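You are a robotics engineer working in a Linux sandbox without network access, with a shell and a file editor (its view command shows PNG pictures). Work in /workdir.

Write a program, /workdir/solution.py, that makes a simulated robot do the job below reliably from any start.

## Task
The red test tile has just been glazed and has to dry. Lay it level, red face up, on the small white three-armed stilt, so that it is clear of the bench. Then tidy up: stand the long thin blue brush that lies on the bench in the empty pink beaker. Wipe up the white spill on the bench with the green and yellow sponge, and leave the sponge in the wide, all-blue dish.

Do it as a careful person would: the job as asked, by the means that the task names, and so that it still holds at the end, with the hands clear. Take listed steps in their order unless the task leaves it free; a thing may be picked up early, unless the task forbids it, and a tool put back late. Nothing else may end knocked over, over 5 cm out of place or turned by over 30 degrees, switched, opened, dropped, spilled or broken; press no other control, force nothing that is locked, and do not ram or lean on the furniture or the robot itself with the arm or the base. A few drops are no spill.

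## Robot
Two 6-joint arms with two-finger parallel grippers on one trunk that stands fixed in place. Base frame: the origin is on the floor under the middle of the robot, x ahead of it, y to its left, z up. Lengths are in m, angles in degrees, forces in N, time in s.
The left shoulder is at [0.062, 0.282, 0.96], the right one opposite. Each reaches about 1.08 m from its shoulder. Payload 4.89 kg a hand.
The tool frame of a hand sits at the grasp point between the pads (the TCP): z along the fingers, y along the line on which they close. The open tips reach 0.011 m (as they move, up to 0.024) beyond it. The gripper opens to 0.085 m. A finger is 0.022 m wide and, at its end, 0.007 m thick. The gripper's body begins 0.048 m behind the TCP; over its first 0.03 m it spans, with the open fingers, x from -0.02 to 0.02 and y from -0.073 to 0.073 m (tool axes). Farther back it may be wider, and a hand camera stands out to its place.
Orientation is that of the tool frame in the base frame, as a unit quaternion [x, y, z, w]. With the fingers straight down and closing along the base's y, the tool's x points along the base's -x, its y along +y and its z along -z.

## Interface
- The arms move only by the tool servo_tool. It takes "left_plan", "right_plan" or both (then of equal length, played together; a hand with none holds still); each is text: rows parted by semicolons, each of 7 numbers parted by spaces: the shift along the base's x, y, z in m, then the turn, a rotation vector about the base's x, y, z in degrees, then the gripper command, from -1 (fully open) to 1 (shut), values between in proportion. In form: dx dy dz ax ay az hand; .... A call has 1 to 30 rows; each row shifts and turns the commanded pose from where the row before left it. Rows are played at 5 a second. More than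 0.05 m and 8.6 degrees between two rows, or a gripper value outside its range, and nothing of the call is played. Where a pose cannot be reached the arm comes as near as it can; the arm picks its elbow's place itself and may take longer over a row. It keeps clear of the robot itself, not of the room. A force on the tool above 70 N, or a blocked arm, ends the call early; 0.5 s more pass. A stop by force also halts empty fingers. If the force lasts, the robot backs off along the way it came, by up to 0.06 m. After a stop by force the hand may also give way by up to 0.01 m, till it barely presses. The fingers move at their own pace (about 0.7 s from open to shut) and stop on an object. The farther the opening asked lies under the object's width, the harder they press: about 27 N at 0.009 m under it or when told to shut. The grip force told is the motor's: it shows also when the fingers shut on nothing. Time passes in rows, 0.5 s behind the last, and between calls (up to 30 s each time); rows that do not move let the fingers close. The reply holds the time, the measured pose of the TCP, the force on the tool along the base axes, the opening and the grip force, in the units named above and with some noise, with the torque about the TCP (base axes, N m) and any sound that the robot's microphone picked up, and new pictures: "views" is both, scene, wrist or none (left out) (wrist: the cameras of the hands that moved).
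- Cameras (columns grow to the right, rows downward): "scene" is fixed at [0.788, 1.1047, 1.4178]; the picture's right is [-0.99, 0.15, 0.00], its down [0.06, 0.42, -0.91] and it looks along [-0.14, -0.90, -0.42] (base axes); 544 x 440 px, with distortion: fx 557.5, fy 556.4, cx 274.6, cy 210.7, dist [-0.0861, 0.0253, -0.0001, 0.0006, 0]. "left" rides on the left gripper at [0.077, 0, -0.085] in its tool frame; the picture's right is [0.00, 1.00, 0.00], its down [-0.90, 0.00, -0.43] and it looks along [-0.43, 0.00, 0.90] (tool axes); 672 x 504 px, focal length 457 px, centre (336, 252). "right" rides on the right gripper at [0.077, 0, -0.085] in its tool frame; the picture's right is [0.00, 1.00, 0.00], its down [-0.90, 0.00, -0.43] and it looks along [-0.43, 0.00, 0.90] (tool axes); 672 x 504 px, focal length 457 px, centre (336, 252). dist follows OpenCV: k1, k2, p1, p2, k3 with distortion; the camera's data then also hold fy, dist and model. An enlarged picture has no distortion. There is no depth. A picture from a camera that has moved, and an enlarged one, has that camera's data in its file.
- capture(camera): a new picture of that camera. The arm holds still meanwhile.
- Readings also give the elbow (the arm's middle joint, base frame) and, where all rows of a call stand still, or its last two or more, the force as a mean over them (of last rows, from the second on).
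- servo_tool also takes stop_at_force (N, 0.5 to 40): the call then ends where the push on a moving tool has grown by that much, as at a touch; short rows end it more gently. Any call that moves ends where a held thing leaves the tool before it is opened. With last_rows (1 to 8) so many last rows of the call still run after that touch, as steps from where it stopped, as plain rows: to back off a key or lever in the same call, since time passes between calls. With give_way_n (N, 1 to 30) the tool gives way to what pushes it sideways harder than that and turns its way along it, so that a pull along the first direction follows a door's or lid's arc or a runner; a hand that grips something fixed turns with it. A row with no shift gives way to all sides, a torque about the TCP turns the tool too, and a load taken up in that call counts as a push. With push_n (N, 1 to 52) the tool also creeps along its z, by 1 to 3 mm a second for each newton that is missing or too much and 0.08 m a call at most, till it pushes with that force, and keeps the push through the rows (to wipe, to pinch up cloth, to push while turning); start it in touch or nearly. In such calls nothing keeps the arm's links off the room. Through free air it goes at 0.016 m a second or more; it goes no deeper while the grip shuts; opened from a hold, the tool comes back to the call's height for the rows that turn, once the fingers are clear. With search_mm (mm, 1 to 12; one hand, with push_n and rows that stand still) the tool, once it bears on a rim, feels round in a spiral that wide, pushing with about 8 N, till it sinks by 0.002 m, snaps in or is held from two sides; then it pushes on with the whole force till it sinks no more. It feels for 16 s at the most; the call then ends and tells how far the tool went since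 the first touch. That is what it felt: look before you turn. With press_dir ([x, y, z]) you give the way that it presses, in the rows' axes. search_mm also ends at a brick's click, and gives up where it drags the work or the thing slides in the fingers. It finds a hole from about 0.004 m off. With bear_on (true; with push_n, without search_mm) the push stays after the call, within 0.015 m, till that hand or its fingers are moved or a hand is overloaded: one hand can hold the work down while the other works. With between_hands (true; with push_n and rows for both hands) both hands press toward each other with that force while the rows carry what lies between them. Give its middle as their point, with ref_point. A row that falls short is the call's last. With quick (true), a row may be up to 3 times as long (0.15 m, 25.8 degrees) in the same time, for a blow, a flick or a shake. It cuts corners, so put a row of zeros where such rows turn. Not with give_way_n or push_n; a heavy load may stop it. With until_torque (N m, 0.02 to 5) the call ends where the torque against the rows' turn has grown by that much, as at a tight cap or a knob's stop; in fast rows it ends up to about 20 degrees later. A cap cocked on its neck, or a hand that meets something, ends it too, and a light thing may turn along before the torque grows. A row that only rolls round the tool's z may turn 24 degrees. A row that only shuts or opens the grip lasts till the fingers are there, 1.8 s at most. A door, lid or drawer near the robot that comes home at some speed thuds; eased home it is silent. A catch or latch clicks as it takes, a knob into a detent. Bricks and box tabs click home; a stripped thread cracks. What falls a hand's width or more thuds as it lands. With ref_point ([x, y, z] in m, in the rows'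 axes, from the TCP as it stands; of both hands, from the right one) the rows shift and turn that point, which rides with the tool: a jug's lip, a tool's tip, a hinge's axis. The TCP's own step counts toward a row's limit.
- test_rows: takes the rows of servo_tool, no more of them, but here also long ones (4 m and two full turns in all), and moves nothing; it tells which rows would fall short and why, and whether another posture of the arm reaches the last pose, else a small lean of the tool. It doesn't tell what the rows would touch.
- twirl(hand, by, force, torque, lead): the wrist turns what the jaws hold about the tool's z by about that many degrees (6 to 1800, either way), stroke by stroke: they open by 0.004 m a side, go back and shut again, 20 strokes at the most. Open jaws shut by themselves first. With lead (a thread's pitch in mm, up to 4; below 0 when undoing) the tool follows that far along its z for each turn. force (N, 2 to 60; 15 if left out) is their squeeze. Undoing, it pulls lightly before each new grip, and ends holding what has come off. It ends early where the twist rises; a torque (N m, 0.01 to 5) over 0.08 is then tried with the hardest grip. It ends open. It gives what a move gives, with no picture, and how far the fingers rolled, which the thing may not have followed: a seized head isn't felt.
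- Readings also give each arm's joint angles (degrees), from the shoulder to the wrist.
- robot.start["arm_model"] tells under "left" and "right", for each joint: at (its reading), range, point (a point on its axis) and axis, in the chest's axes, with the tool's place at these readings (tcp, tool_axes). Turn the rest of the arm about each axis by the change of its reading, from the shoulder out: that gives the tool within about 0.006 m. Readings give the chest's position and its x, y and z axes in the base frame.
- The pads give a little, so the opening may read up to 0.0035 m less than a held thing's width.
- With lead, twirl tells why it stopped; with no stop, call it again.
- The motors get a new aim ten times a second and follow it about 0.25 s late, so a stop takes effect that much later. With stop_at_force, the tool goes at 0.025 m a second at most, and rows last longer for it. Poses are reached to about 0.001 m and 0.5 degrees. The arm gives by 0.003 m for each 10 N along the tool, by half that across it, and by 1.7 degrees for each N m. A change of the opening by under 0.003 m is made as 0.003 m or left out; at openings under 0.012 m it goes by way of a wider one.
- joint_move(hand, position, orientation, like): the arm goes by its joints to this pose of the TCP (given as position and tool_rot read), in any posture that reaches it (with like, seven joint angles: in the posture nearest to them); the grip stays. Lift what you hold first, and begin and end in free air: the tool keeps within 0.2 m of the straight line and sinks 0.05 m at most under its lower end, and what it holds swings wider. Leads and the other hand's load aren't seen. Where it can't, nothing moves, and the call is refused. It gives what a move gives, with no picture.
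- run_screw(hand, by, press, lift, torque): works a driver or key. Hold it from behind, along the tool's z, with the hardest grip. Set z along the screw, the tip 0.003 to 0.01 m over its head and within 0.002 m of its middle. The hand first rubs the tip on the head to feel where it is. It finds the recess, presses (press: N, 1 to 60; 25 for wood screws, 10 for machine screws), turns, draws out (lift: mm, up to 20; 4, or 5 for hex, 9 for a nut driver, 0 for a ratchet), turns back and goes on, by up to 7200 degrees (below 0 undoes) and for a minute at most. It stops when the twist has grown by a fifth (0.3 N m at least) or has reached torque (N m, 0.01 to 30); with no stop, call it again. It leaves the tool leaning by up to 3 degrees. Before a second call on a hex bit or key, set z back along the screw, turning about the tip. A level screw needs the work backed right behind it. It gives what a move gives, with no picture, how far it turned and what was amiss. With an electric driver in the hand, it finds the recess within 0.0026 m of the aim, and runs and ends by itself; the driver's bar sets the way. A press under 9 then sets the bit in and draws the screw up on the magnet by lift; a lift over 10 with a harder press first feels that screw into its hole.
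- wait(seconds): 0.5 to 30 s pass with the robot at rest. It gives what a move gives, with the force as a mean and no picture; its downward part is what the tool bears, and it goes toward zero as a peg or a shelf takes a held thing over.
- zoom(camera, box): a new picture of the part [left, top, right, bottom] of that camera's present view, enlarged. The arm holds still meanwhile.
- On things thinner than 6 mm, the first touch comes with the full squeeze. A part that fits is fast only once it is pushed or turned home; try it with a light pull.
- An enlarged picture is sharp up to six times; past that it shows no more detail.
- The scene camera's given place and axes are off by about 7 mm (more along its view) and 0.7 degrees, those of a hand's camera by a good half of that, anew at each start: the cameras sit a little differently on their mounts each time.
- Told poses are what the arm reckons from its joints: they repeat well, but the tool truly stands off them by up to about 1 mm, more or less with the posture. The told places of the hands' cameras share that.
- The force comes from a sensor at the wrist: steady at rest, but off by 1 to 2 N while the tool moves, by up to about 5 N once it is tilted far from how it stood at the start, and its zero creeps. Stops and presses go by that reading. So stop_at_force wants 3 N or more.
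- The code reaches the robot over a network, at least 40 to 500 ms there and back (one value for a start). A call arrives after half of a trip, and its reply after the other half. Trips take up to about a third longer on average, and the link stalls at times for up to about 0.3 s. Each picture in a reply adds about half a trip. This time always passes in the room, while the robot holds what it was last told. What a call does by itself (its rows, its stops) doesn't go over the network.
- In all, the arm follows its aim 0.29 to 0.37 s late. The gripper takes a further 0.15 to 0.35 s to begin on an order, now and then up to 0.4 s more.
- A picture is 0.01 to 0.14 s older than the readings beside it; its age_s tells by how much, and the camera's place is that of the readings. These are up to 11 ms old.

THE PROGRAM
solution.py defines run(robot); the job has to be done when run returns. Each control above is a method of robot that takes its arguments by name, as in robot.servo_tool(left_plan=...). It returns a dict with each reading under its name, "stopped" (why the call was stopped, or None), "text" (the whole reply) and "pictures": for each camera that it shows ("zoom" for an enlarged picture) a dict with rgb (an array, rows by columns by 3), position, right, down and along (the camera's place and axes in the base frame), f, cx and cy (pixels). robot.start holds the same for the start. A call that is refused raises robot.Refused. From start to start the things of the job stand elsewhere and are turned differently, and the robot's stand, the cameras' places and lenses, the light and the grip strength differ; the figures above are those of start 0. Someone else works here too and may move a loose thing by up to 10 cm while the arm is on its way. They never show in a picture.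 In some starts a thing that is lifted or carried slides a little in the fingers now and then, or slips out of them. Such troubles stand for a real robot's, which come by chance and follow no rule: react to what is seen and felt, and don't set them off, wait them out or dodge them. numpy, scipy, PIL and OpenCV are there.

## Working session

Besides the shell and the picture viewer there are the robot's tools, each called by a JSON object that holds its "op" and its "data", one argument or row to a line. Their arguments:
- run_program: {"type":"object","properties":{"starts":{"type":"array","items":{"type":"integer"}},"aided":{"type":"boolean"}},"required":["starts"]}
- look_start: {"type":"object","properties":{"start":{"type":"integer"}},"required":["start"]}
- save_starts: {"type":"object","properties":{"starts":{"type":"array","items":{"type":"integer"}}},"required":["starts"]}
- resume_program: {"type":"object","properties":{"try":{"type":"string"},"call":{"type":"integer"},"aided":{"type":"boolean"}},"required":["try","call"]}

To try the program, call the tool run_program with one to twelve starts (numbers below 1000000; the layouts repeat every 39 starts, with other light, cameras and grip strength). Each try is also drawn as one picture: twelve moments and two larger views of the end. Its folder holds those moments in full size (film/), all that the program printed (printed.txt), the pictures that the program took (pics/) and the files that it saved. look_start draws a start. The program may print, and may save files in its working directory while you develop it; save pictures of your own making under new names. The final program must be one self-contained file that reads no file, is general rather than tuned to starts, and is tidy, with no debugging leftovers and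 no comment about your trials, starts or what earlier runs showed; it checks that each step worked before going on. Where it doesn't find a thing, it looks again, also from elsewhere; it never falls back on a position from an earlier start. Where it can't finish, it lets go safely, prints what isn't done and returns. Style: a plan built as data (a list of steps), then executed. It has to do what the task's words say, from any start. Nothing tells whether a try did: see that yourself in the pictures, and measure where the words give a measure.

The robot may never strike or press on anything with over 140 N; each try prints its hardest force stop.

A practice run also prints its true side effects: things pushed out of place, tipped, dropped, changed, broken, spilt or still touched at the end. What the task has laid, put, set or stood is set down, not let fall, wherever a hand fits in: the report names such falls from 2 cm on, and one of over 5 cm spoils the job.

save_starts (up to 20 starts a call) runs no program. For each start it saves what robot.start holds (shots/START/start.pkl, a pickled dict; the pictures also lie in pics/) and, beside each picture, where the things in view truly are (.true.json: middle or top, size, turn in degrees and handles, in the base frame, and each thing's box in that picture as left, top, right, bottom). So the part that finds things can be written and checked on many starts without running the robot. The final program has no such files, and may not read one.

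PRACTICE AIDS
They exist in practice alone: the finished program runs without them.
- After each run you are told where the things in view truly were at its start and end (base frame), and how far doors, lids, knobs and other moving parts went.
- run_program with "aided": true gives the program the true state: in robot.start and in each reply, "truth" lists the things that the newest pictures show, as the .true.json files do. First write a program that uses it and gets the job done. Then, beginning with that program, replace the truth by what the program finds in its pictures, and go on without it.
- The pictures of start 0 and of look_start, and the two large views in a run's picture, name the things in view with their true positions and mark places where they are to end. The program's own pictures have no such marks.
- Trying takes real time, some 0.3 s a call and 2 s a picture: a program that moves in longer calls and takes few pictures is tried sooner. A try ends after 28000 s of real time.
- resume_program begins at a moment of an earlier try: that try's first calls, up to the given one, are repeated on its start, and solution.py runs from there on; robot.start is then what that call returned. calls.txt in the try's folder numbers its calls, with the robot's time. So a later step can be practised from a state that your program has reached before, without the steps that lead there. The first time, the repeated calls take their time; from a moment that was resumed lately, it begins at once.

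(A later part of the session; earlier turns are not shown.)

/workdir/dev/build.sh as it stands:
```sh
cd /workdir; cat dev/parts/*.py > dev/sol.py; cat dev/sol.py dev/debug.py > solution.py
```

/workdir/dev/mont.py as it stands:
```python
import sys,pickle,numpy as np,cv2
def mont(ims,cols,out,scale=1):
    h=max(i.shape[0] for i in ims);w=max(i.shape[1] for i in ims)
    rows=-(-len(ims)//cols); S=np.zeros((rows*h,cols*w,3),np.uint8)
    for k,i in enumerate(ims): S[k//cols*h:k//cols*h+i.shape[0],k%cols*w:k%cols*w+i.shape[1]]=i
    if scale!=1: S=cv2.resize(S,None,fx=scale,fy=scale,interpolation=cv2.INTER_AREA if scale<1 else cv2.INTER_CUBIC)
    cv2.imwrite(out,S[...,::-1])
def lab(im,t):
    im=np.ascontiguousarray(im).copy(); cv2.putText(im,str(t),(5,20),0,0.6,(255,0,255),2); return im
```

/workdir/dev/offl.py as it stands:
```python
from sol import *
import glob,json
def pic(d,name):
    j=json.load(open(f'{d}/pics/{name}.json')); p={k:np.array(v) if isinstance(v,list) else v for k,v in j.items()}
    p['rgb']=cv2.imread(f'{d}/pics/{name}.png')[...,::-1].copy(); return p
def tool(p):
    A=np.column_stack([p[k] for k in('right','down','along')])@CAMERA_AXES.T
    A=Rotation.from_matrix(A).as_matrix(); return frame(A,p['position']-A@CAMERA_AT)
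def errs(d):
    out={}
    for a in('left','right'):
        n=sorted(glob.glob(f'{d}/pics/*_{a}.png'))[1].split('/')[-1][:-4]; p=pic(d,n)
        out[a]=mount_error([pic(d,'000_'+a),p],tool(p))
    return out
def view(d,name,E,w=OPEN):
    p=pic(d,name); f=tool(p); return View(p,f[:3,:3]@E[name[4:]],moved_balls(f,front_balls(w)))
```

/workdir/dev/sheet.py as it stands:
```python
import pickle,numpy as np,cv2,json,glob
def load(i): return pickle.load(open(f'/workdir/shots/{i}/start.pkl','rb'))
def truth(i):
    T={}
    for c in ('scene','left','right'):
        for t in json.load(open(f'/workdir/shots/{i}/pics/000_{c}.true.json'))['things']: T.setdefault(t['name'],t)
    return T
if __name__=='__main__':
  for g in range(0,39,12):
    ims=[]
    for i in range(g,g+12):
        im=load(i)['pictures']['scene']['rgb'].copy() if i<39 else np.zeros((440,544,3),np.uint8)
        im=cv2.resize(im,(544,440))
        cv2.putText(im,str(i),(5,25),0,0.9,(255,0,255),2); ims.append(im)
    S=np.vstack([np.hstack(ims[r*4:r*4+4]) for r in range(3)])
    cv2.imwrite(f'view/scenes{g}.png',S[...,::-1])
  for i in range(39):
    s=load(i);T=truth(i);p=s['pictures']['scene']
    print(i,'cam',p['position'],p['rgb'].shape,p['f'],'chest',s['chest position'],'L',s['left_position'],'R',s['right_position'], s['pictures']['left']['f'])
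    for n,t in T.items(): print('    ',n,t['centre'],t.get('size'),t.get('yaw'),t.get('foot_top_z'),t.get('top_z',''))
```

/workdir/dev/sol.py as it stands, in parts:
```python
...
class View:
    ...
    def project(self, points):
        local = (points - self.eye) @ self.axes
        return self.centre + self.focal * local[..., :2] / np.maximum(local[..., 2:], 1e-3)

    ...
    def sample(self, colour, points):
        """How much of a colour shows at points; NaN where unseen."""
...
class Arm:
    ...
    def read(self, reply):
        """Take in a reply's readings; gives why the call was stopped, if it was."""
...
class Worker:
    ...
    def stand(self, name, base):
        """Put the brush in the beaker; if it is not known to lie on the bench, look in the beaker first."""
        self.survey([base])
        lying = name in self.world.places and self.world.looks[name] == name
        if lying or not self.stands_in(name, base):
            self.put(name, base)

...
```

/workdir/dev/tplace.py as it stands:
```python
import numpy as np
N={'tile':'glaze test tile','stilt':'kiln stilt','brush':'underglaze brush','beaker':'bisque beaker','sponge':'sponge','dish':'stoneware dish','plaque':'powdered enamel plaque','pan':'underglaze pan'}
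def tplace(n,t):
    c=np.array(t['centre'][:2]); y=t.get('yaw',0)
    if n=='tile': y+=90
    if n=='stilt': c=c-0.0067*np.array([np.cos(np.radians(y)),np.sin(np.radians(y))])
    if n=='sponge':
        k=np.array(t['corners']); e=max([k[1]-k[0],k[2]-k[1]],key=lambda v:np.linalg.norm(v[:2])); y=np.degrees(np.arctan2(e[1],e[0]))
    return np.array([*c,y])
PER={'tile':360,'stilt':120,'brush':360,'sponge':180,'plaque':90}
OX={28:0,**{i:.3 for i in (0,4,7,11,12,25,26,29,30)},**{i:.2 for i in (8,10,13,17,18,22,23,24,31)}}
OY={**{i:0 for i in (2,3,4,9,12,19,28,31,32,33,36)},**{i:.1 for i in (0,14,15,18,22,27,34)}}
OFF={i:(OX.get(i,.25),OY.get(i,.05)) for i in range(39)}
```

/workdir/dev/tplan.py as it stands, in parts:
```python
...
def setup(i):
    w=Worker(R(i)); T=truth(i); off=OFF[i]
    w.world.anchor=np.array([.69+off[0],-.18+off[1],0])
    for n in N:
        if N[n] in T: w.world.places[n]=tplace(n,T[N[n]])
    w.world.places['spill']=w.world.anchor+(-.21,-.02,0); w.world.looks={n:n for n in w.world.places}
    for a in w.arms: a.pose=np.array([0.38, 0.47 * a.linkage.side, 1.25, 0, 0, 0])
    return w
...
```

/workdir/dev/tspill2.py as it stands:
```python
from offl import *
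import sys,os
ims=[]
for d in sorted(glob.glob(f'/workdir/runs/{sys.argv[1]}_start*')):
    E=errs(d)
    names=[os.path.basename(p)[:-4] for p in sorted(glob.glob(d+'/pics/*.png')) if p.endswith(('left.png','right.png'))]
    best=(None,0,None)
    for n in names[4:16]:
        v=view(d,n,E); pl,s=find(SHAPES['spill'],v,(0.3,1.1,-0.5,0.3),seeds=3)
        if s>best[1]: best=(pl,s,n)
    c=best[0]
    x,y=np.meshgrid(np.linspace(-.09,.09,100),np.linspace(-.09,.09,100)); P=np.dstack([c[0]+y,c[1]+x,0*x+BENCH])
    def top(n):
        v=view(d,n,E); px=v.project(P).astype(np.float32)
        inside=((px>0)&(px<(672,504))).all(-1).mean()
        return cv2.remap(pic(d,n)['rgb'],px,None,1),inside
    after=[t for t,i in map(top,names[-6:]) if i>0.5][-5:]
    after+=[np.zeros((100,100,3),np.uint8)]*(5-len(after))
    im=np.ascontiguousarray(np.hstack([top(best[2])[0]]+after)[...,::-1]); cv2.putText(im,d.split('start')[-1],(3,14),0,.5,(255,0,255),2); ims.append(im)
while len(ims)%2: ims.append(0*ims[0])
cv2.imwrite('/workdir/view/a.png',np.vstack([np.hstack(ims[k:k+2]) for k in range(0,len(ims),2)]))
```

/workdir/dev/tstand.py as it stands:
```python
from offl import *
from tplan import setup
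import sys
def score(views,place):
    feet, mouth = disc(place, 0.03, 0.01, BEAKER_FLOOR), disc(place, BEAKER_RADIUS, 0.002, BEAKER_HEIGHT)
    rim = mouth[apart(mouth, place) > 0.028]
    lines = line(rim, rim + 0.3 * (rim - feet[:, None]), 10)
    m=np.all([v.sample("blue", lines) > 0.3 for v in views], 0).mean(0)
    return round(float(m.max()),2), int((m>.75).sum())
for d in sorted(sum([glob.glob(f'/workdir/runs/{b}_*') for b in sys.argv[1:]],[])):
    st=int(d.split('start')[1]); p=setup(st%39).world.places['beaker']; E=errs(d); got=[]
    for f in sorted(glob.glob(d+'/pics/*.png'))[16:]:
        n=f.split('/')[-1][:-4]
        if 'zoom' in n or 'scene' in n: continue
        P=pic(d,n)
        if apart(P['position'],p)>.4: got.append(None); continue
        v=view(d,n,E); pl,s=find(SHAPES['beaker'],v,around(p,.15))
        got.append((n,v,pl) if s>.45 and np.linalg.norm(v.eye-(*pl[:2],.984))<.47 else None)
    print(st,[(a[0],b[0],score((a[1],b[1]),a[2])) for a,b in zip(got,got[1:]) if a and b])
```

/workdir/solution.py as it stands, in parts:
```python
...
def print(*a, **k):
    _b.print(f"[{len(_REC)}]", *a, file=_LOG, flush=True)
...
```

{"op": "run_program", "data": {
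  "starts": [5037,4029]
}}

```text
start 5037: the program ran to its end; ended at 347 s after 213 calls; force stops 0; side effects: none; picture: runs/054_start5037/film.png
truly, at the start (base frame, m): glaze test tile middle [0.646, -0.005, 0.884], turned -108.0 degrees; kiln stilt middle [0.773, 0.149, 0.884], turned -58.0 degrees; underglaze brush middle [0.869, 0.083, 0.884], turned 85.0 degrees; bisque beaker middle [0.77, 0.503, 0.932], turned -99.0 degrees; sponge middle [0.969, 0.009, 0.896]; stoneware dish middle [0.887, -0.28, 0.895], turned -164.0 degrees; powdered enamel plaque middle [0.697, 0.23, 0.882], turned -80.0 degrees
truly, at the end (base frame, m): glaze test tile middle [0.769, 0.157, 0.892], turned -91.0 degrees; kiln stilt middle [0.773, 0.149, 0.884], turned -58.0 degrees; underglaze brush middle [0.791, 0.518, 0.972], turned 34.0 degrees; bisque beaker middle [0.77, 0.503, 0.932], turned -99.0 degrees; sponge middle [0.888, -0.28, 0.907]; stoneware dish middle [0.887, -0.28, 0.895], turned -164.0 degrees; clay slug middle [0.63, -0.5, 0.902], turned -90.0 degrees
truly, parts that move: clay extruder ram slides from 0 (shut) to 75 (open) mm: -0 at the start, -0 to -0 on the way, -0 at the end; clay extruder lever turns from 0 (shut) to 70 (open) degrees: -0 at the start, -0 to -0 on the way, -0 at the end; clay bench stamps drawer slides from 0 (shut) to 317 (open) mm: 0 at the start, 0 to 0 on the way, 0 at the end; tile press lever turns from 0 (shut) to 70 (open) degrees: -0 at the start, -0 to -0 on the way, -0 at the end; tile press ram slides from 0 (shut) to 60 (open) mm: -0 at the start, -0 to -0 on the way, -0 at the end; pug mill lid turns from 0 (shut) to 100 (open) degrees: -0 at the start, -0 to -0 on the way, -0 at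 the end; banding wheel top turns from 0 (shut) to 360 (open) degrees: -0 at the start, -0 to -0 on the way, -0 at the end; clay bench sponges drawer slides from 0 (shut) to 317 (open) mm: 0 at the start, 0 to 0 on the way, 0 at the end

start 4029: the program ran to its end; ended at 370 s after 247 calls; force stops 0; side effects: none; picture: runs/054_start4029/film.png
truly, at the start (base frame, m): glaze test tile middle [0.785, -0.08, 0.884], turned -7.0 degrees; kiln stilt middle [0.701, -0.01, 0.884], turned 169.0 degrees; underglaze brush middle [0.97, 0.139, 0.884], turned -92.0 degrees; bisque beaker middle [0.809, 0.404, 0.932], turned 95.0 degrees; sponge middle [0.86, 0.078, 0.896]; stoneware dish middle [0.878, -0.417, 0.895], turned -71.0 degrees
truly, at the end (base frame, m): glaze test tile middle [0.71, -0.012, 0.892], turned 15.0 degrees; underglaze brush middle [0.826, 0.424, 0.973], turned 45.0 degrees; bisque beaker middle [0.809, 0.404, 0.932], turned 95.0 degrees; sponge middle [0.879, -0.418, 0.907]; stoneware dish middle [0.878, -0.417, 0.895], turned -71.0 degrees
truly, parts that move: clay extruder ram slides from 0 (shut) to 75 (open) mm: -0 at the start, -0 to -0 on the way, -0 at the end; clay bench stamps drawer slides from 0 (shut) to 317 (open) mm: 0 at the start, 0 to 0 on the way, 0 at the end; clay extruder lever turns from 0 (shut) to 70 (open) degrees: -0 at the start, -0 to -0 on the way, -0 at the end; tile press lever turns from 0 (shut) to 70 (open) degrees: -0 at the start, -0 to -0 on the way, -0 at the end; tile press ram slides from 0 (shut) to 60 (open) mm: -0 at the start, -0 to -0 on the way, -0 at the end; clay bench cloths drawer slides from 0 (shut) to 317 (open) mm: 0 at the start, 0 to 0 on the way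, 0 at the end; banding wheel top turns from 0 (shut) to 360 (open) degrees: -0 at the start, -0 to -0 on the way, -0 at the end; clay bench sponges drawer slides from 0 (shut) to 317 (open) mm: 0 at the start, 0 to 0 on the way, 0 at the end
```

```bash
cd /workdir/dev; for r in 054_start5037 054_start4029; do cut -c1-160 ../runs/$r/log.txt; done; python tstand.py 054; sed -i 's/E=errs(d); got/E=errs(d.replace("053_","052_")); got/; s/\[16:\]/[0 if "053_" in d else 16:]/' tstand.py; python tstand.py 053
```

```text
[61] pick ['tile'] True
[93] pick ['brush'] True
[152] bring_closer ['sponge']  on edge [-0.264, 0.072, 116.25]
[161] push_over [] 
[164] bring_closer ['sponge']   [-0.22, 0.096, 116.25]
[177] pick ['sponge'] True
[213] calls 213 pics 37 real 1051 cpu 25 clock [347.3]
[62] pick ['tile'] True
[107] pick ['brush'] True
[126] bring_closer ['brush']   [-0.126, 0.265, 1.75]
[146] pick ['brush'] True
[201] pick ['sponge'] True
[247] calls 247 pics 36 real 1141 cpu 29 clock [370.0]
4029 [('189_left', '207_left', (0.0, 0)), ('207_left', '212_left', (1.0, 169))]
5037 [('123_left', '145_left', (0.0, 0)), ('145_left', '149_left', (1.0, 28))]
5037 [('159_left', '163_left', (0.2, 0)), ('163_left', '166_left', (0.2, 0)), ('166_left', '170_left', (0.5, 0)), ('170_left', '173_left', (0.9, 22)), ('197_left', '200_left', (0.3, 0)), ('200_left', '204_left', (0.2, 0)), ('226_left', '231_left', (1.0, 41)), ('266_left', '283_left', (0.0, 0)), ('283_left', '287_left', (0.0, 0))]
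```

```bash
cd /workdir && sh dev/build.sh && cp dev/sol.py solution.py && cp dev/sol.py dev/sol_055.py
cat > dev/tidy.py <<'EOF'
import ast,re,collections
src=open('/workdir/solution.py').read(); t=ast.parse(src)
print(len(src.splitlines()),'lines; longest',max(map(len,src.splitlines())))
names=collections.Counter(re.findall(r'[A-Za-z_]\w*',src))
defs=[n.name for n in ast.walk(t) if isinstance(n,(ast.FunctionDef,ast.ClassDef))]
for n in t.body:
    if isinstance(n,ast.Assign):
        defs+=[x.id for tt in n.targets for x in ast.walk(tt) if isinstance(x,ast.Name)]
    if isinstance(n,(ast.Import,ast.ImportFrom)): defs+=[a.asname or a.name for a in n.names]
print('unused',[d for d in defs if names[d]<2 and not d.startswith('__')])
print([l for l in src.splitlines() if re.search(r'truth|open\(|pickle|debug|trial|start \d|layout',l)])
EOF
python dev/tidy.py
```

```text
1786 lines; longest 120
unused ['run']
[]
```

{"op": "run_program", "data": {
  "starts": [6007,6010,6013,6016,6019,6022,6026,6029,6033,6036,6039,6043]
}}

```text
start 6007: the program ran to its end; ended at 345 s after 218 calls; force stops 0; side effects: none; picture: runs/055_start6007/film.png
truly, at the start (base frame, m): glaze test tile middle [0.654, 0.121, 0.884], turned 99.0 degrees; kiln stilt middle [0.636, -0.028, 0.884], turned 3.0 degrees; underglaze brush middle [0.802, 0.257, 0.884], turned 137.0 degrees; bisque beaker middle [0.724, 0.517, 0.932], turned -25.0 degrees; sponge middle [0.907, -0.007, 0.896]; stoneware dish middle [0.853, -0.442, 0.895], turned 115.0 degrees; powdered enamel plaque middle [0.683, 0.23, 0.882], turned -80.0 degrees
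truly, at the end (base frame, m): glaze test tile middle [0.63, -0.027, 0.892], turned 120.0 degrees; underglaze brush middle [0.735, 0.541, 0.973], turned 57.0 degrees; bisque beaker middle [0.724, 0.517, 0.932], turned -25.0 degrees; sponge middle [0.852, -0.442, 0.907]; stoneware dish middle [0.853, -0.442, 0.895], turned 115.0 degrees; clay slug middle [0.63, -0.5, 0.902], turned -90.0 degrees
truly, parts that move: clay extruder ram slides from 0 (shut) to 75 (open) mm: -0 at the start, -0 to -0 on the way, -0 at the end; clay extruder lever turns from 0 (shut) to 70 (open) degrees: -0 at the start, -0 to -0 on the way, -0 at the end; clay bench stamps drawer slides from 0 (shut) to 317 (open) mm: 0 at the start, 0 to 0 on the way, 0 at the end; tile press lever turns from 0 (shut) to 70 (open) degrees: -0 at the start, -0 to -0 on the way, -0 at the end; tile press ram slides from 0 (shut) to 60 (open) mm: -0 at the start, -0 to -0 on the way, -0 at the end; banding wheel top turns from 0 (shut) to 360 (open) degrees: -0 at the start, -0 to -0 on the way, -0 at the end; clay bench sponges drawer slides from 0 (shut) to 317 (open) mm: 0 at the start, 0 to 0 on the way, 0 at the end; clay bench cloths drawer slides from 0 (shut) to 317 (open) mm: 0 at the start, 0 to 0 on the way, 0 at the end

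start 6010: the program ran to its end; ended at 303 s after 180 calls; force stops 0; side effects: none; picture: runs/055_start6010/film.png
truly, at the start (base frame, m): glaze test tile middle [0.749, -0.075, 0.884], turned 127.0 degrees; kiln stilt middle [0.681, 0.021, 0.884], turned -27.0 degrees; underglaze brush middle [0.887, 0.161, 0.884], turned -162.0 degrees; bisque beaker middle [0.919, 0.459, 0.932], turned -156.0 degrees; sponge middle [0.903, -0.106, 0.896]; stoneware dish middle [0.918, -0.302, 0.895], turned 94.0 degrees
truly, at the end (base frame, m): glaze test tile middle [0.674, 0.024, 0.892], turned 120.0 degrees; kiln stilt middle [0.681, 0.021, 0.884], turned -27.0 degrees; underglaze brush middle [0.929, 0.483, 0.972], turned 68.0 degrees; bisque beaker middle [0.919, 0.459, 0.932], turned -156.0 degrees; sponge middle [0.919, -0.302, 0.907]; stoneware dish middle [0.918, -0.302, 0.895], turned 94.0 degrees
truly, parts that move: clay extruder ram slides from 0 (shut) to 75 (open) mm: -0 at the start, -0 to -0 on the way, -0 at the end; clay bench stamps drawer slides from 0 (shut) to 317 (open) mm: 0 at the start, 0 to 0 on the way, 0 at the end; clay extruder lever turns from 0 (shut) to 70 (open) degrees: -0 at the start, -0 to -0 on the way, -0 at the end; tile press lever turns from 0 (shut) to 70 (open) degrees: -0 at the start, -0 to -0 on the way, -0 at the end; tile press ram slides from 0 (shut) to 60 (open) mm: -0 at the start, -0 to -0 on the way, -0 at the end; pug mill lid turns from 0 (shut) to 100 (open) degrees: -0 at the start, -0 to -0 on the way, -0 at the end; clay bench cloths drawer slides from 0 (shut) to 317 (open) mm: 0 at the start, 0 to 0 on the way, 0 at the end; banding wheel top turns from 0 (shut) to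 360 (open) degrees: -0 at the start, -0 to -0 on the way, -0 at the end

start 6013: the program ran to its end; ended at 361 s after 202 calls; force stops 0; side effects: none; picture: runs/055_start6013/film.png
truly, at the start (base frame, m): glaze test tile middle [0.825, -0.012, 0.884], turned -108.0 degrees; kiln stilt middle [0.623, 0.041, 0.884], turned 67.0 degrees; underglaze brush middle [0.86, 0.189, 0.884], turned -120.0 degrees; bisque beaker middle [0.918, 0.481, 0.932], turned -67.0 degrees; sponge middle [1.025, 0.009, 0.896]; stoneware dish middle [0.849, -0.458, 0.895], turned 11.0 degrees; powdered enamel plaque middle [0.749, 0.23, 0.882], turned -80.0 degrees
truly, at the end (base frame, m): glaze test tile middle [0.621, 0.034, 0.892], turned -105.0 degrees; kiln stilt middle [0.623, 0.041, 0.884], turned 67.0 degrees; underglaze brush middle [0.926, 0.506, 0.972], turned 71.0 degrees; bisque beaker middle [0.918, 0.481, 0.932], turned -67.0 degrees; sponge middle [0.847, -0.459, 0.907]; stoneware dish middle [0.849, -0.458, 0.895], turned 11.0 degrees
truly, parts that move: clay extruder ram slides from 0 (shut) to 75 (open) mm: -0 at the start, -0 to -0 on the way, -0 at the end; clay bench stamps drawer slides from 0 (shut) to 317 (open) mm: 0 at the start, 0 to 0 on the way, 0 at the end; clay extruder lever turns from 0 (shut) to 70 (open) degrees: -0 at the start, -0 to -0 on the way, -0 at the end; tile press lever turns from 0 (shut) to 70 (open) degrees: -0 at the start, -0 to -0 on the way, -0 at the end; tile press ram slides from 0 (shut) to 60 (open) mm: -0 at the start, -0 to -0 on the way, -0 at the end; pug mill lid turns from 0 (shut) to 100 (open) degrees: -0 at the start, -0 to -0 on the way, -0 at the end; banding wheel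 top turns from 0 (shut) to 360 (open) degrees: -0 at the start, -0 to -0 on the way, -0 at the end; clay bench cloths drawer slides from 0 (shut) to 317 (open) mm: 0 at the start, 0 to 0 on the way, 0 at the end

start 6016: the program ran to its end; ended at 420 s after 228 calls; force stops 0; side effects: none; picture: runs/055_start6016/film.png
truly, at the start (base frame, m): glaze test tile middle [0.588, 0.113, 0.884], turned -89.0 degrees; kiln stilt middle [0.651, 0.292, 0.884], turned -162.0 degrees; underglaze brush middle [0.775, 0.265, 0.884], turned -57.0 degrees; bisque beaker middle [0.544, 0.515, 0.932], turned 60.0 degrees; sponge middle [0.842, 0.111, 0.896]; stoneware dish middle [0.791, -0.391, 0.895], turned -129.0 degrees; powdered enamel plaque middle [0.58, 0.256, 0.882], turned -80.0 degrees; underglaze pan middle [0.61, -0.304, 0.89], turned -90.0 degrees
truly, at the end (base frame, m): glaze test tile middle [0.659, 0.294, 0.892], turned -165.0 degrees; kiln stilt middle [0.651, 0.292, 0.884], turned -162.0 degrees; underglaze brush middle [0.559, 0.495, 0.973], turned -48.0 degrees; bisque beaker middle [0.544, 0.515, 0.932], turned 60.0 degrees; sponge middle [0.792, -0.39, 0.907]; stoneware dish middle [0.791, -0.391, 0.895], turned -129.0 degrees; clay slug middle [0.58, -0.5, 0.902], turned -90.0 degrees
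truly, parts that move: clay extruder ram slides from 0 (shut) to 75 (open) mm: -0 at the start, -0 to -0 on the way, -0 at the end; clay extruder lever turns from 0 (shut) to 70 (open) degrees: -0 at the start, -0 to -0 on the way, -0 at the end; tile press lever turns from 0 (shut) to 70 (open) degrees: -0 at the start, -0 to -0 on the way, -0 at the end; clay bench stamps drawer slides from 0 (shut) to 317 (open) mm: 0 at the start, 0 to 0 on the way, 0 at the end; tile press ram slides from 0 (shut) to 60 (open) mm: -0 at the start, -0 to -0 on the way, -0 at the end; pug mill lid turns from 0 (shut) to 100 (open) degrees: -0 at the start, -0 to -0 on the way, -0 at the end; banding wheel top turns from 0 (shut) to 360 (open) degrees: -0 at the start, -0 to -0 on the way, -0 at the end; clay bench ribs drawer slides from 0 (shut) to 317 (open) mm: 0 at the start, 0 to 0 on the way, 0 at the end

start 6019: the program ran to its end; ended at 319 s after 187 calls; force stops 0; side effects: none; picture: runs/055_start6019/film.png
truly, at the start (base frame, m): glaze test tile middle [0.72, -0.049, 0.884], turned 175.0 degrees; kiln stilt middle [0.561, -0.008, 0.884], turned -44.0 degrees; underglaze brush middle [0.673, 0.069, 0.884], turned 178.0 degrees; bisque beaker middle [0.762, 0.247, 0.932], turned 19.0 degrees; sponge middle [0.909, 0.0, 0.896]; stoneware dish middle [0.792, -0.37, 0.895], turned -90.0 degrees; powdered enamel plaque middle [0.632, 0.23, 0.882], turned -80.0 degrees
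truly, at the end (base frame, m): glaze test tile middle [0.559, -0.004, 0.892], turned 165.0 degrees; kiln stilt middle [0.561, -0.008, 0.884], turned -44.0 degrees; underglaze brush middle [0.772, 0.271, 0.973], turned 72.0 degrees; bisque beaker middle [0.762, 0.247, 0.932], turned 19.0 degrees; sponge middle [0.794, -0.372, 0.907]; stoneware dish middle [0.792, -0.37, 0.895], turned -90.0 degrees; clay slug middle [0.58, -0.5, 0.902], turned -90.0 degrees
truly, parts that move: clay extruder ram slides from 0 (shut) to 75 (open) mm: -0 at the start, -0 to -0 on the way, -0 at the end; clay extruder lever turns from 0 (shut) to 70 (open) degrees: -0 at the start, -0 to -0 on the way, -0 at the end; tile press lever turns from 0 (shut) to 70 (open) degrees: -0 at the start, -0 to -0 on the way, -0 at the end; clay bench stamps drawer slides from 0 (shut) to 317 (open) mm: 0 at the start, 0 to 0 on the way, 0 at the end; tile press ram slides from 0 (shut) to 60 (open) mm: -0 at the start, -0 to -0 on the way, -0 at the end; pug mill lid turns from 0 (shut) to 100 (open) degrees: -0 at the start, -0 to -0 on the way, -0 at the end; banding wheel top turns from 0 (shut) to 360 (open) degrees: -0 at the start, -0 to -0 on the way, -0 at the end; clay bench cloths drawer slides from 0 (shut) to 317 (open) mm: 0 at the start, 0 to 0 on the way, 0 at the end

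start 6022: the program ran to its end; ended at 375 s after 245 calls; force stops 0; side effects: none; picture: runs/055_start6022/film.png
truly, at the start (base frame, m): glaze test tile middle [0.663, -0.057, 0.884], turned -42.0 degrees; kiln stilt middle [0.868, 0.28, 0.884], turned 51.0 degrees; underglaze brush middle [0.844, 0.138, 0.884], turned -63.0 degrees; bisque beaker middle [0.798, 0.426, 0.932], turned -1.0 degrees; sponge middle [0.895, -0.034, 0.896]; stoneware dish middle [0.846, -0.36, 0.895], turned -151.0 degrees; powdered enamel plaque middle [0.671, 0.23, 0.882], turned -80.0 degrees
truly, at the end (base frame, m): glaze test tile middle [0.865, 0.274, 0.892], turned -60.0 degrees; kiln stilt middle [0.868, 0.28, 0.884], turned 51.0 degrees; underglaze brush middle [0.799, 0.4, 0.972], turned -88.0 degrees; bisque beaker middle [0.798, 0.426, 0.932], turned -1.0 degrees; sponge middle [0.847, -0.36, 0.907]; stoneware dish middle [0.846, -0.36, 0.895], turned -151.0 degrees; clay slug middle [0.63, -0.5, 0.902], turned -90.0 degrees
truly, parts that move: clay extruder ram slides from 0 (shut) to 75 (open) mm: -0 at the start, -0 to -0 on the way, -0 at the end; clay extruder lever turns from 0 (shut) to 70 (open) degrees: -0 at the start, -0 to -0 on the way, -0 at the end; clay bench stamps drawer slides from 0 (shut) to 317 (open) mm: 0 at the start, 0 to 0 on the way, 0 at the end; tile press lever turns from 0 (shut) to 70 (open) degrees: -0 at the start, -0 to -0 on the way, -0 at the end; tile press ram slides from 0 (shut) to 60 (open) mm: -0 at the start, -0 to -0 on the way, -0 at the end; pug mill lid turns from 0 (shut) to 100 (open) degrees: -0 at the start, -0 to -0 on the way, -0 at the end; banding wheel top turns from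 0 (shut) to 360 (open) degrees: -0 at the start, -0 to -0 on the way, -0 at the end; clay bench sponges drawer slides from 0 (shut) to 317 (open) mm: 0 at the start, 0 to 0 on the way, 0 at the end

start 6026: the program ran to its end; ended at 284 s after 189 calls; force stops 0; side effects: none; picture: runs/055_start6026/film.png
truly, at the start (base frame, m): glaze test tile middle [0.682, 0.029, 0.884], turned 10.0 degrees; kiln stilt middle [0.633, 0.295, 0.884], turned 10.0 degrees; underglaze brush middle [0.796, 0.144, 0.884], turned -3.0 degrees; bisque beaker middle [0.735, 0.417, 0.932], turned -167.0 degrees; sponge middle [0.882, 0.03, 0.896]; stoneware dish middle [0.835, -0.308, 0.895], turned -2.0 degrees
truly, at the end (base frame, m): glaze test tile middle [0.627, 0.293, 0.892], turned -60.0 degrees; kiln stilt middle [0.633, 0.295, 0.884], turned 10.0 degrees; underglaze brush middle [0.757, 0.403, 0.972], turned -32.0 degrees; bisque beaker middle [0.735, 0.417, 0.932], turned -167.0 degrees; sponge middle [0.837, -0.306, 0.907]; stoneware dish middle [0.835, -0.308, 0.895], turned -2.0 degrees; clay slug middle [0.63, -0.5, 0.902], turned -90.0 degrees
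truly, parts that move: clay extruder ram slides from 0 (shut) to 75 (open) mm: -0 at the start, -0 to -0 on the way, -0 at the end; clay extruder lever turns from 0 (shut) to 70 (open) degrees: -0 at the start, -0 to -0 on the way, -0 at the end; clay bench stamps drawer slides from 0 (shut) to 317 (open) mm: 0 at the start, 0 to 0 on the way, 0 at the end; tile press lever turns from 0 (shut) to 70 (open) degrees: -0 at the start, -0 to -0 on the way, -0 at the end; tile press ram slides from 0 (shut) to 60 (open) mm: -0 at the start, -0 to -0 on the way, -0 at the end; pug mill lid turns from 0 (shut) to 100 (open) degrees: -0 at the start, -0 to -0 on the way, -0 at the end; banding wheel top turns from 0 (shut) to 360 (open) degrees: -0 at the start, -0 to -0 on the way, -0 at the end; clay bench cloths drawer slides from 0 (shut) to 317 (open) mm: 0 at the start, 0 to 0 on the way, 0 at the end

start 6029: the program ran to its end; ended at 353 s after 208 calls; force stops 0; side effects: none; picture: runs/055_start6029/film.png
truly, at the start (base frame, m): glaze test tile middle [0.562, 0.156, 0.884], turned -63.0 degrees; kiln stilt middle [0.56, -0.019, 0.884], turned 9.0 degrees; underglaze brush middle [0.724, 0.163, 0.884], turned 175.0 degrees; bisque beaker middle [0.685, 0.43, 0.932], turned -169.0 degrees; sponge middle [0.905, -0.005, 0.896]; stoneware dish middle [0.752, -0.46, 0.895], turned 174.0 degrees; underglaze pan middle [0.646, -0.33, 0.89], turned -90.0 degrees
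truly, at the end (base frame, m): glaze test tile middle [0.554, -0.02, 0.892], turned -75.0 degrees; underglaze brush middle [0.676, 0.406, 0.974], turned -105.0 degrees; bisque beaker middle [0.685, 0.43, 0.932], turned -169.0 degrees; sponge middle [0.752, -0.46, 0.907]; stoneware dish middle [0.752, -0.46, 0.895], turned 174.0 degrees; clay slug middle [0.58, -0.5, 0.902], turned -90.0 degrees
truly, parts that move: clay extruder ram slides from 0 (shut) to 75 (open) mm: -0 at the start, -0 to -0 on the way, -0 at the end; clay extruder lever turns from 0 (shut) to 70 (open) degrees: -0 at the start, -0 to -0 on the way, -0 at the end; tile press lever turns from 0 (shut) to 70 (open) degrees: -0 at the start, -0 to -0 on the way, -0 at the end; clay bench stamps drawer slides from 0 (shut) to 317 (open) mm: 0 at the start, 0 to 0 on the way, 0 at the end; tile press ram slides from 0 (shut) to 60 (open) mm: -0 at the start, -0 to -0 on the way, -0 at the end; pug mill lid turns from 0 (shut) to 100 (open) degrees: -0 at the start, -0 to -0 on the way, -0 at the end; banding wheel top turns from 0 (shut) to 360 (open) degrees: -0 at the start, -0 to -0 on the way, -0 at the end; clay bench sponges drawer slides from 0 (shut) to 317 (open) mm: 0 at the start, 0 to 0 on the way, 0 at the end

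start 6033: the program ran to its end; ended at 755 s after 345 calls; force stops 0; side effects: none; picture: runs/055_start6033/film.png
truly, at the start (base frame, m): glaze test tile middle [0.659, 0.106, 0.884], turned 66.0 degrees; kiln stilt middle [0.806, 0.301, 0.884], turned -178.0 degrees; underglaze brush middle [0.916, 0.269, 0.884], turned 75.0 degrees; bisque beaker middle [0.727, 0.402, 0.932], turned 58.0 degrees; sponge middle [1.027, 0.073, 0.896]; stoneware dish middle [0.834, -0.326, 0.895], turned -89.0 degrees; underglaze pan middle [0.719, -0.28, 0.89], turned -90.0 degrees; powdered enamel plaque middle [0.689, 0.28, 0.882], turned -80.0 degrees; clay slug middle [0.63, -0.45, 0.902], turned -90.0 degrees
truly, at the end (base frame, m): glaze test tile middle [0.813, 0.3, 0.892], turned 74.0 degrees; kiln stilt middle [0.806, 0.301, 0.884], turned -178.0 degrees; underglaze brush middle [0.727, 0.377, 0.974], turned -91.0 degrees; bisque beaker middle [0.727, 0.402, 0.932], turned 58.0 degrees; sponge middle [0.837, -0.326, 0.907]; stoneware dish middle [0.834, -0.326, 0.895], turned -89.0 degrees; clay slug middle [0.63, -0.45, 0.902], turned -90.0 degrees
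truly, parts that move: clay extruder ram slides from 0 (shut) to 75 (open) mm: -0 at the start, -0 to -0 on the way, -0 at the end; clay extruder lever turns from 0 (shut) to 70 (open) degrees: -0 at the start, -0 to -0 on the way, -0 at the end; clay bench stamps drawer slides from 0 (shut) to 317 (open) mm: 0 at the start, 0 to 0 on the way, 0 at the end; tile press lever turns from 0 (shut) to 70 (open) degrees: -0 at the start, -0 to -0 on the way, -0 at the end; tile press ram slides from 0 (shut) to 60 (open) mm: -0 at the start, -0 to -0 on the way, -0 at the end; banding wheel top turns from 0 (shut) to 360 (open) degrees: -0 at the start, -0 to -0 on the way, -0 at the end; pug mill lid turns from 0 (shut) to 100 (open) degrees: -0 at the start, -0 to -0 on the way, -0 at the end; pug mill power switch turns from 0 (shut) to 50 (open) degrees: -0 at the start, -0 to -0 on the way, -0 at the end
Trouble: the sponge is no longer where it was.

start 6036: the program ran to its end; ended at 372 s after 217 calls; force stops 0; side effects: none; picture: runs/055_start6036/film.png
truly, at the start (base frame, m): glaze test tile middle [0.644, 0.111, 0.884], turned -124.0 degrees; kiln stilt middle [0.757, -0.04, 0.884], turned -61.0 degrees; underglaze brush middle [0.892, 0.176, 0.884], turned -128.0 degrees; bisque beaker middle [0.857, 0.454, 0.932], turned -169.0 degrees; sponge middle [0.846, -0.028, 0.896]; stoneware dish middle [0.974, -0.284, 0.895], turned 111.0 degrees; powdered enamel plaque middle [0.742, 0.23, 0.882], turned -80.0 degrees
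truly, at the end (base frame, m): glaze test tile middle [0.753, -0.032, 0.892], turned -75.0 degrees; kiln stilt middle [0.757, -0.04, 0.884], turned -61.0 degrees; underglaze brush middle [0.87, 0.433, 0.973], turned -65.0 degrees; bisque beaker middle [0.857, 0.454, 0.932], turned -169.0 degrees; sponge middle [0.976, -0.285, 0.907]; stoneware dish middle [0.974, -0.284, 0.895], turned 111.0 degrees
truly, parts that move: clay extruder ram slides from 0 (shut) to 75 (open) mm: -0 at the start, -0 to -0 on the way, -0 at the end; clay bench stamps drawer slides from 0 (shut) to 317 (open) mm: 0 at the start, 0 to 0 on the way, 0 at the end; clay extruder lever turns from 0 (shut) to 70 (open) degrees: -0 at the start, -0 to -0 on the way, -0 at the end; tile press lever turns from 0 (shut) to 70 (open) degrees: -0 at the start, -0 to -0 on the way, -0 at the end; tile press ram slides from 0 (shut) to 60 (open) mm: -0 at the start, -0 to -0 on the way, -0 at the end; banding wheel top turns from 0 (shut) to 360 (open) degrees: -0 at the start, -0 to -0 on the way, -0 at the end; clay bench cloths drawer slides from 0 (shut) to 317 (open) mm: 0 at the start, 0 to 0 on the way, 0 at the end; clay bench tools drawer slides from 0 (shut) to 317 (open) mm: 0 at the start, 0 to 0 on the way, 0 at the end
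Trouble: the left hand did not get to its pose (stopped in row 3 (left hand): the held thing left the tool; the commanded pose is now the measured one).

start 6039: the program ran to its end; ended at 287 s after 196 calls; force stops 0; side effects: none; picture: runs/055_start6039/film.png
truly, at the start (base frame, m): glaze test tile middle [0.654, -0.073, 0.884], turned 19.0 degrees; kiln stilt middle [0.832, 0.258, 0.884], turned -129.0 degrees; underglaze brush middle [0.638, 0.049, 0.884], turned 178.0 degrees; bisque beaker middle [0.754, 0.452, 0.932], turned 156.0 degrees; sponge middle [0.899, -0.044, 0.896]; stoneware dish middle [0.838, -0.456, 0.895], turned -73.0 degrees
truly, at the end (base frame, m): glaze test tile middle [0.836, 0.263, 0.892], turned 0.0 degrees; kiln stilt middle [0.832, 0.258, 0.884], turned -129.0 degrees; underglaze brush middle [0.745, 0.427, 0.973], turned -118.0 degrees; bisque beaker middle [0.754, 0.452, 0.932], turned 156.0 degrees; sponge middle [0.837, -0.455, 0.907]; stoneware dish middle [0.838, -0.456, 0.895], turned -73.0 degrees; clay slug middle [0.63, -0.55, 0.902], turned -90.0 degrees
truly, parts that move: clay extruder ram slides from 0 (shut) to 75 (open) mm: -0 at the start, -0 to -0 on the way, -0 at the end; clay extruder lever turns from 0 (shut) to 70 (open) degrees: -0 at the start, -0 to -0 on the way, -0 at the end; clay bench stamps drawer slides from 0 (shut) to 317 (open) mm: 0 at the start, 0 to 0 on the way, 0 at the end; tile press lever turns from 0 (shut) to 70 (open) degrees: -0 at the start, -0 to -0 on the way, -0 at the end; tile press ram slides from 0 (shut) to 60 (open) mm: -0 at the start, -0 to -0 on the way, -0 at the end; pug mill lid turns from 0 (shut) to 100 (open) degrees: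 -0 at the start, -0 to -0 on the way, -0 at the end; clay bench cloths drawer slides from 0 (shut) to 317 (open) mm: 0 at the start, 0 to 0 on the way, 0 at the end; banding wheel top turns from 0 (shut) to 360 (open) degrees: -0 at the start, -0 to -0 on the way, -0 at the end

start 6043: the program ran to its end; ended at 371 s after 212 calls; force stops 0; side effects: none; picture: runs/055_start6043/film.png
truly, at the start (base frame, m): glaze test tile middle [0.765, 0.159, 0.884], turned -113.0 degrees; kiln stilt middle [0.696, 0.067, 0.884], turned 89.0 degrees; underglaze brush middle [0.856, 0.001, 0.884], turned -78.0 degrees; bisque beaker middle [0.669, 0.331, 0.932], turned 33.0 degrees; sponge middle [1.031, 0.015, 0.896]; stoneware dish middle [0.754, -0.456, 0.895], turned -81.0 degrees
truly, at the end (base frame, m): glaze test tile middle [0.697, 0.058, 0.892], turned -136.0 degrees; kiln stilt middle [0.696, 0.067, 0.884], turned 89.0 degrees; underglaze brush middle [0.692, 0.341, 0.974], turned 16.0 degrees; bisque beaker middle [0.669, 0.331, 0.932], turned 33.0 degrees; sponge middle [0.754, -0.455, 0.907]; stoneware dish middle [0.754, -0.456, 0.895], turned -81.0 degrees; clay slug middle [0.63, -0.5, 0.902], turned -90.0 degrees
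truly, parts that move: clay extruder ram slides from 0 (shut) to 75 (open) mm: -0 at the start, -0 to -0 on the way, -0 at the end; clay extruder lever turns from 0 (shut) to 70 (open) degrees: -0 at the start, -0 to -0 on the way, -0 at the end; clay bench stamps drawer slides from 0 (shut) to 317 (open) mm: 0 at the start, 0 to 0 on the way, 0 at the end; tile press lever turns from 0 (shut) to 70 (open) degrees: -0 at the start, -0 to -0 on the way, -0 at the end; tile press ram slides from 0 (shut) to 60 (open) mm: -0 at the start, -0 to -0 on the way, -0 at the end; pug mill lid turns from 0 (shut) to 100 (open) degrees: -0 at the start, -0 to -0 on the way, -0 at the end; banding wheel top turns from 0 (shut) to 360 (open) degrees: -0 at the start, -0 to -0 on the way, -0 at the end; pug mill power switch turns from 0 (shut) to 50 (open) degrees: -0 at the start, -0 to -0 on the way, -0 at the end
```

```bash
cd /workdir/dev; python tspill2.py 055 | tail -3; python tstand.py 055; cat ../runs/055_*/printed.txt
```

```text
6007 [('131_left', '152_left', (0.0, 0)), ('152_left', '156_left', (1.0, 22))]
6010 [('127_left', '151_left', (0.0, 0)), ('151_left', '155_left', (1.0, 66))]
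6013 [('121_left', '143_left', (0.0, 0)), ('143_left', '147_left', (1.0, 66))]
6016 [('145_left', '170_left', (0.6, 0)), ('170_left', '173_left', (0.0, 0)), ('173_left', '177_left', (0.0, 0)), ('177_left', '180_left', (1.0, 35)), ('180_left', '183_left', (1.0, 193)), ('183_left', '187_left', (1.0, 59))]
6019 [('139_right', '161_right', (0.0, 0)), ('161_right', '166_left', (1.0, 52))]
6022 [('158_left', '182_left', (0.0, 0)), ('182_left', '185_left', (0.0, 0)), ('185_left', '189_left', (0.0, 0)), ('189_left', '192_left', (1.0, 130)), ('192_left', '195_left', (1.0, 250)), ('195_left', '199_left', (1.0, 64))]
6026 [('143_left', '160_left', (0.0, 0)), ('160_left', '164_left', (0.9, 24))]
6029 [('123_left', '145_left', (0.0, 0)), ('145_left', '148_left', (0.0, 0)), ('148_left', '152_left', (0.0, 0)), ('152_left', '155_left', (1.0, 11)), ('155_left', '158_left', (1.0, 16)), ('158_left', '162_left', (1.0, 44))]
6033 [('164_left', '181_left', (0.0, 0)), ('181_left', '184_left', (0.0, 0)), ('184_left', '187_left', (0.0, 0)), ('187_left', '191_left', (1.0, 116)), ('191_left', '194_left', (1.0, 161)), ('194_left', '198_left', (0.0, 0)), ('198_left', '201_left', (0.0, 0)), ('201_left', '204_left', (1.0, 120)), ('204_left', '208_left', (1.0, 154)), ('208_left', '211_left', (0.0, 0)), ('211_left', '214_left', (0.0, 0)), ('214_left', '218_left', (1.0, 122)), ('218_left', '221_left', (1.0, 157)), ('221_left', '224_left', (1.0, 113))]
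6036 [('123_left', '126_left', (0.0, 0)), ('126_left', '130_left', (0.0, 0)), ('130_left', '133_left', (0.0, 0)), ('167_left', '188_left', (0.0, 0)), ('188_left', '193_left', (1.0, 5))]
6039 [('148_left', '170_left', (0.0, 0)), ('170_left', '173_left', (1.0, 11))]
6043 [('140_right', '159_left', (1.0, 145)), ('159_left', '163_left', (1.0, 39))]
Trouble: the sponge is no longer where it was.
Trouble: the left hand did not get to its pose (stopped in row 3 (left hand): the held thing left the tool; the commanded pose is now the measured one).
```

View /workdir/view/a.png

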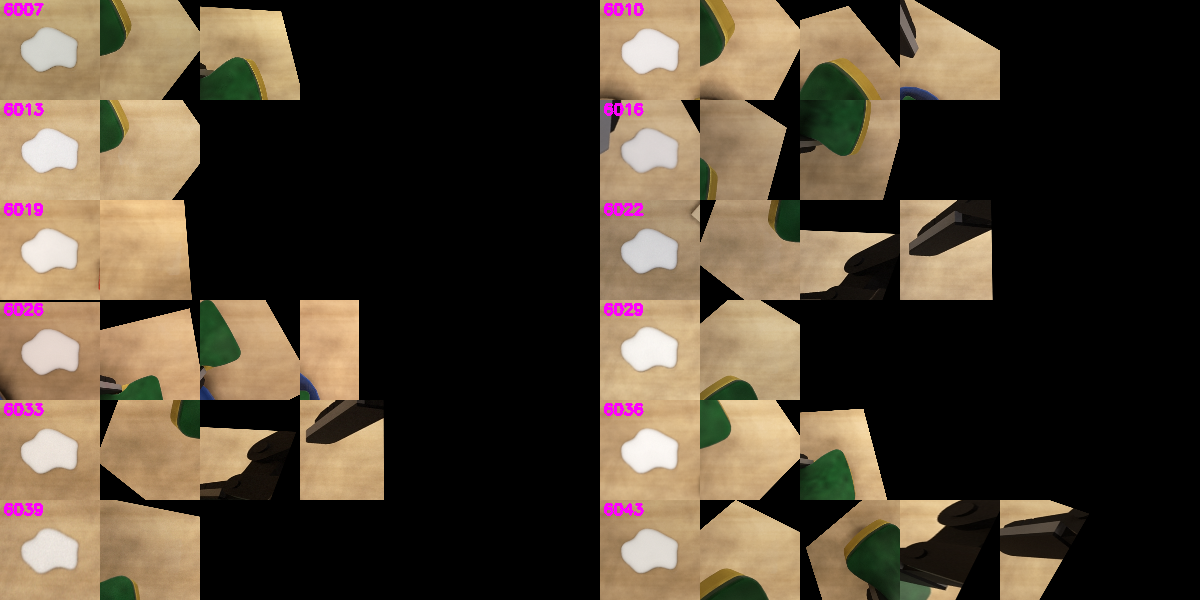

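View /workdir/runs/055_start6033/film.png

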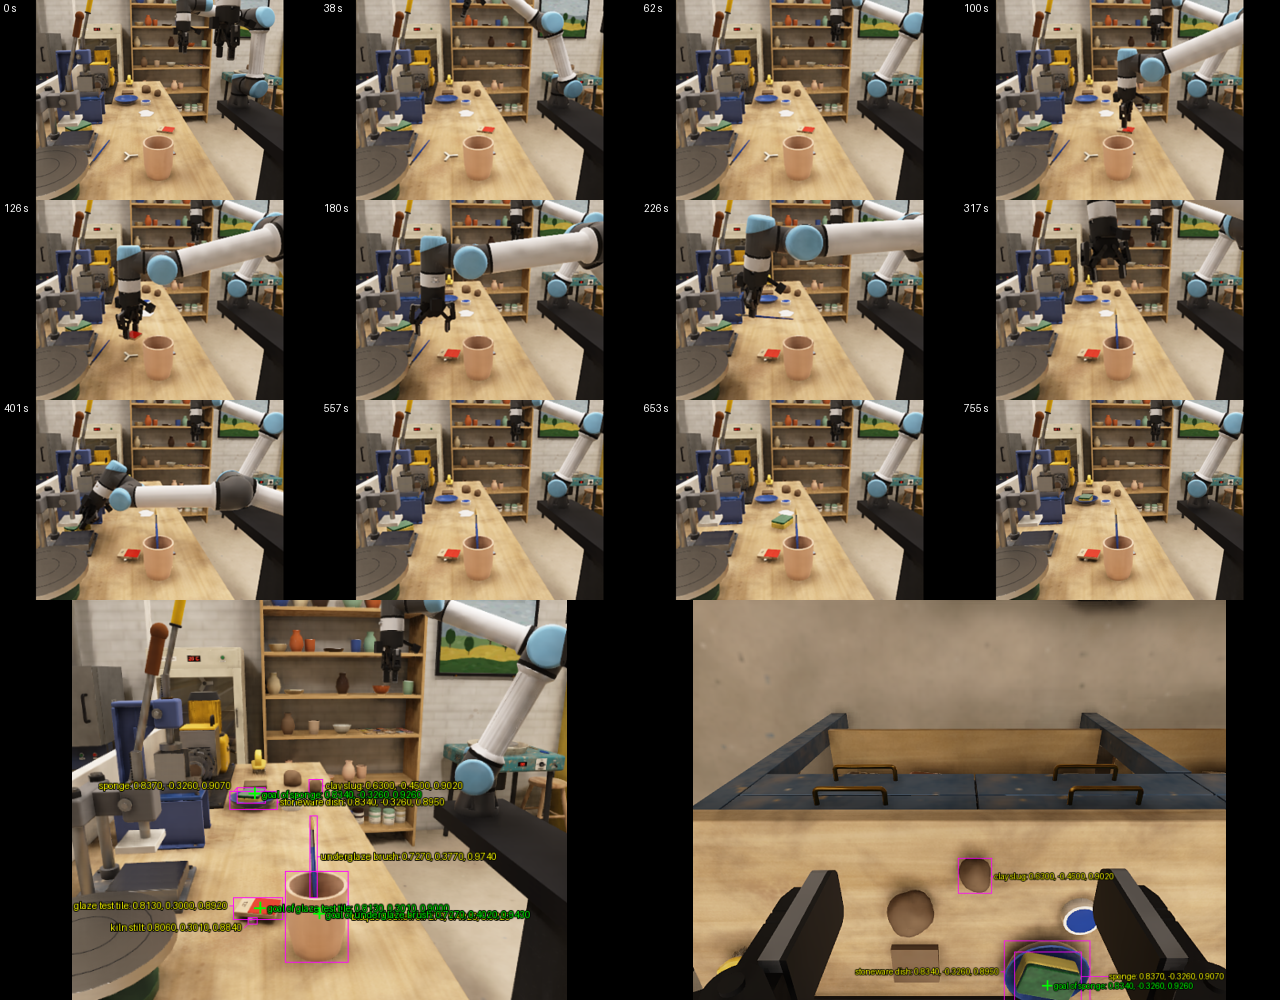

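```bash
cd /workdir/dev; python - <<'EOF'
from offl import *
from mont import *
from tplan import setup
ims=[]
for st,ns in ((6016,(170,173)),(6022,(182,185)),(6029,(145,148)),(6033,(181,184))):
    d=f'/workdir/runs/055_start{st}'; E=errs(d); p=setup(st%39).world.places['beaker']
    for n in ns:
        n=f'{n}_left'; v=view(d,n,E); im=pic(d,n)['rgb'].copy()
        c=v.project(np.array([[*p[:2],.984]]))[0].astype(int); x0,y0=np.clip(c-(130,130),0,(672-260,504-260))
        v.sample('blue',np.zeros((1,3))); b=np.nan_to_num(v.maps['blue'])
        crop=im[y0:y0+260,x0:x0+260]; bb=np.dstack([(b[y0:y0+260,x0:x0+260]*255).astype(np.uint8)]*3)
        ims+= [lab(crop.copy(),f'{st} {n}'),bb]
        print(st,n,(v.eye-(*p[:2],.984)).round(3))
mont(ims,4,'/workdir/view/rec.png',1)
EOF
```

```text
6016 170_left [-0.012  0.023  0.278]
6016 173_left [ 0.086 -0.135  0.229]
6022 182_left [ 0.006 -0.     0.273]
6022 185_left [ 0.005 -0.194  0.196]
6029 145_left [0.009 0.004 0.282]
6029 148_left [-0.072 -0.141  0.231]
6033 181_left [-0.003  0.032  0.286]
6033 184_left [ 0.007 -0.165  0.233]
```

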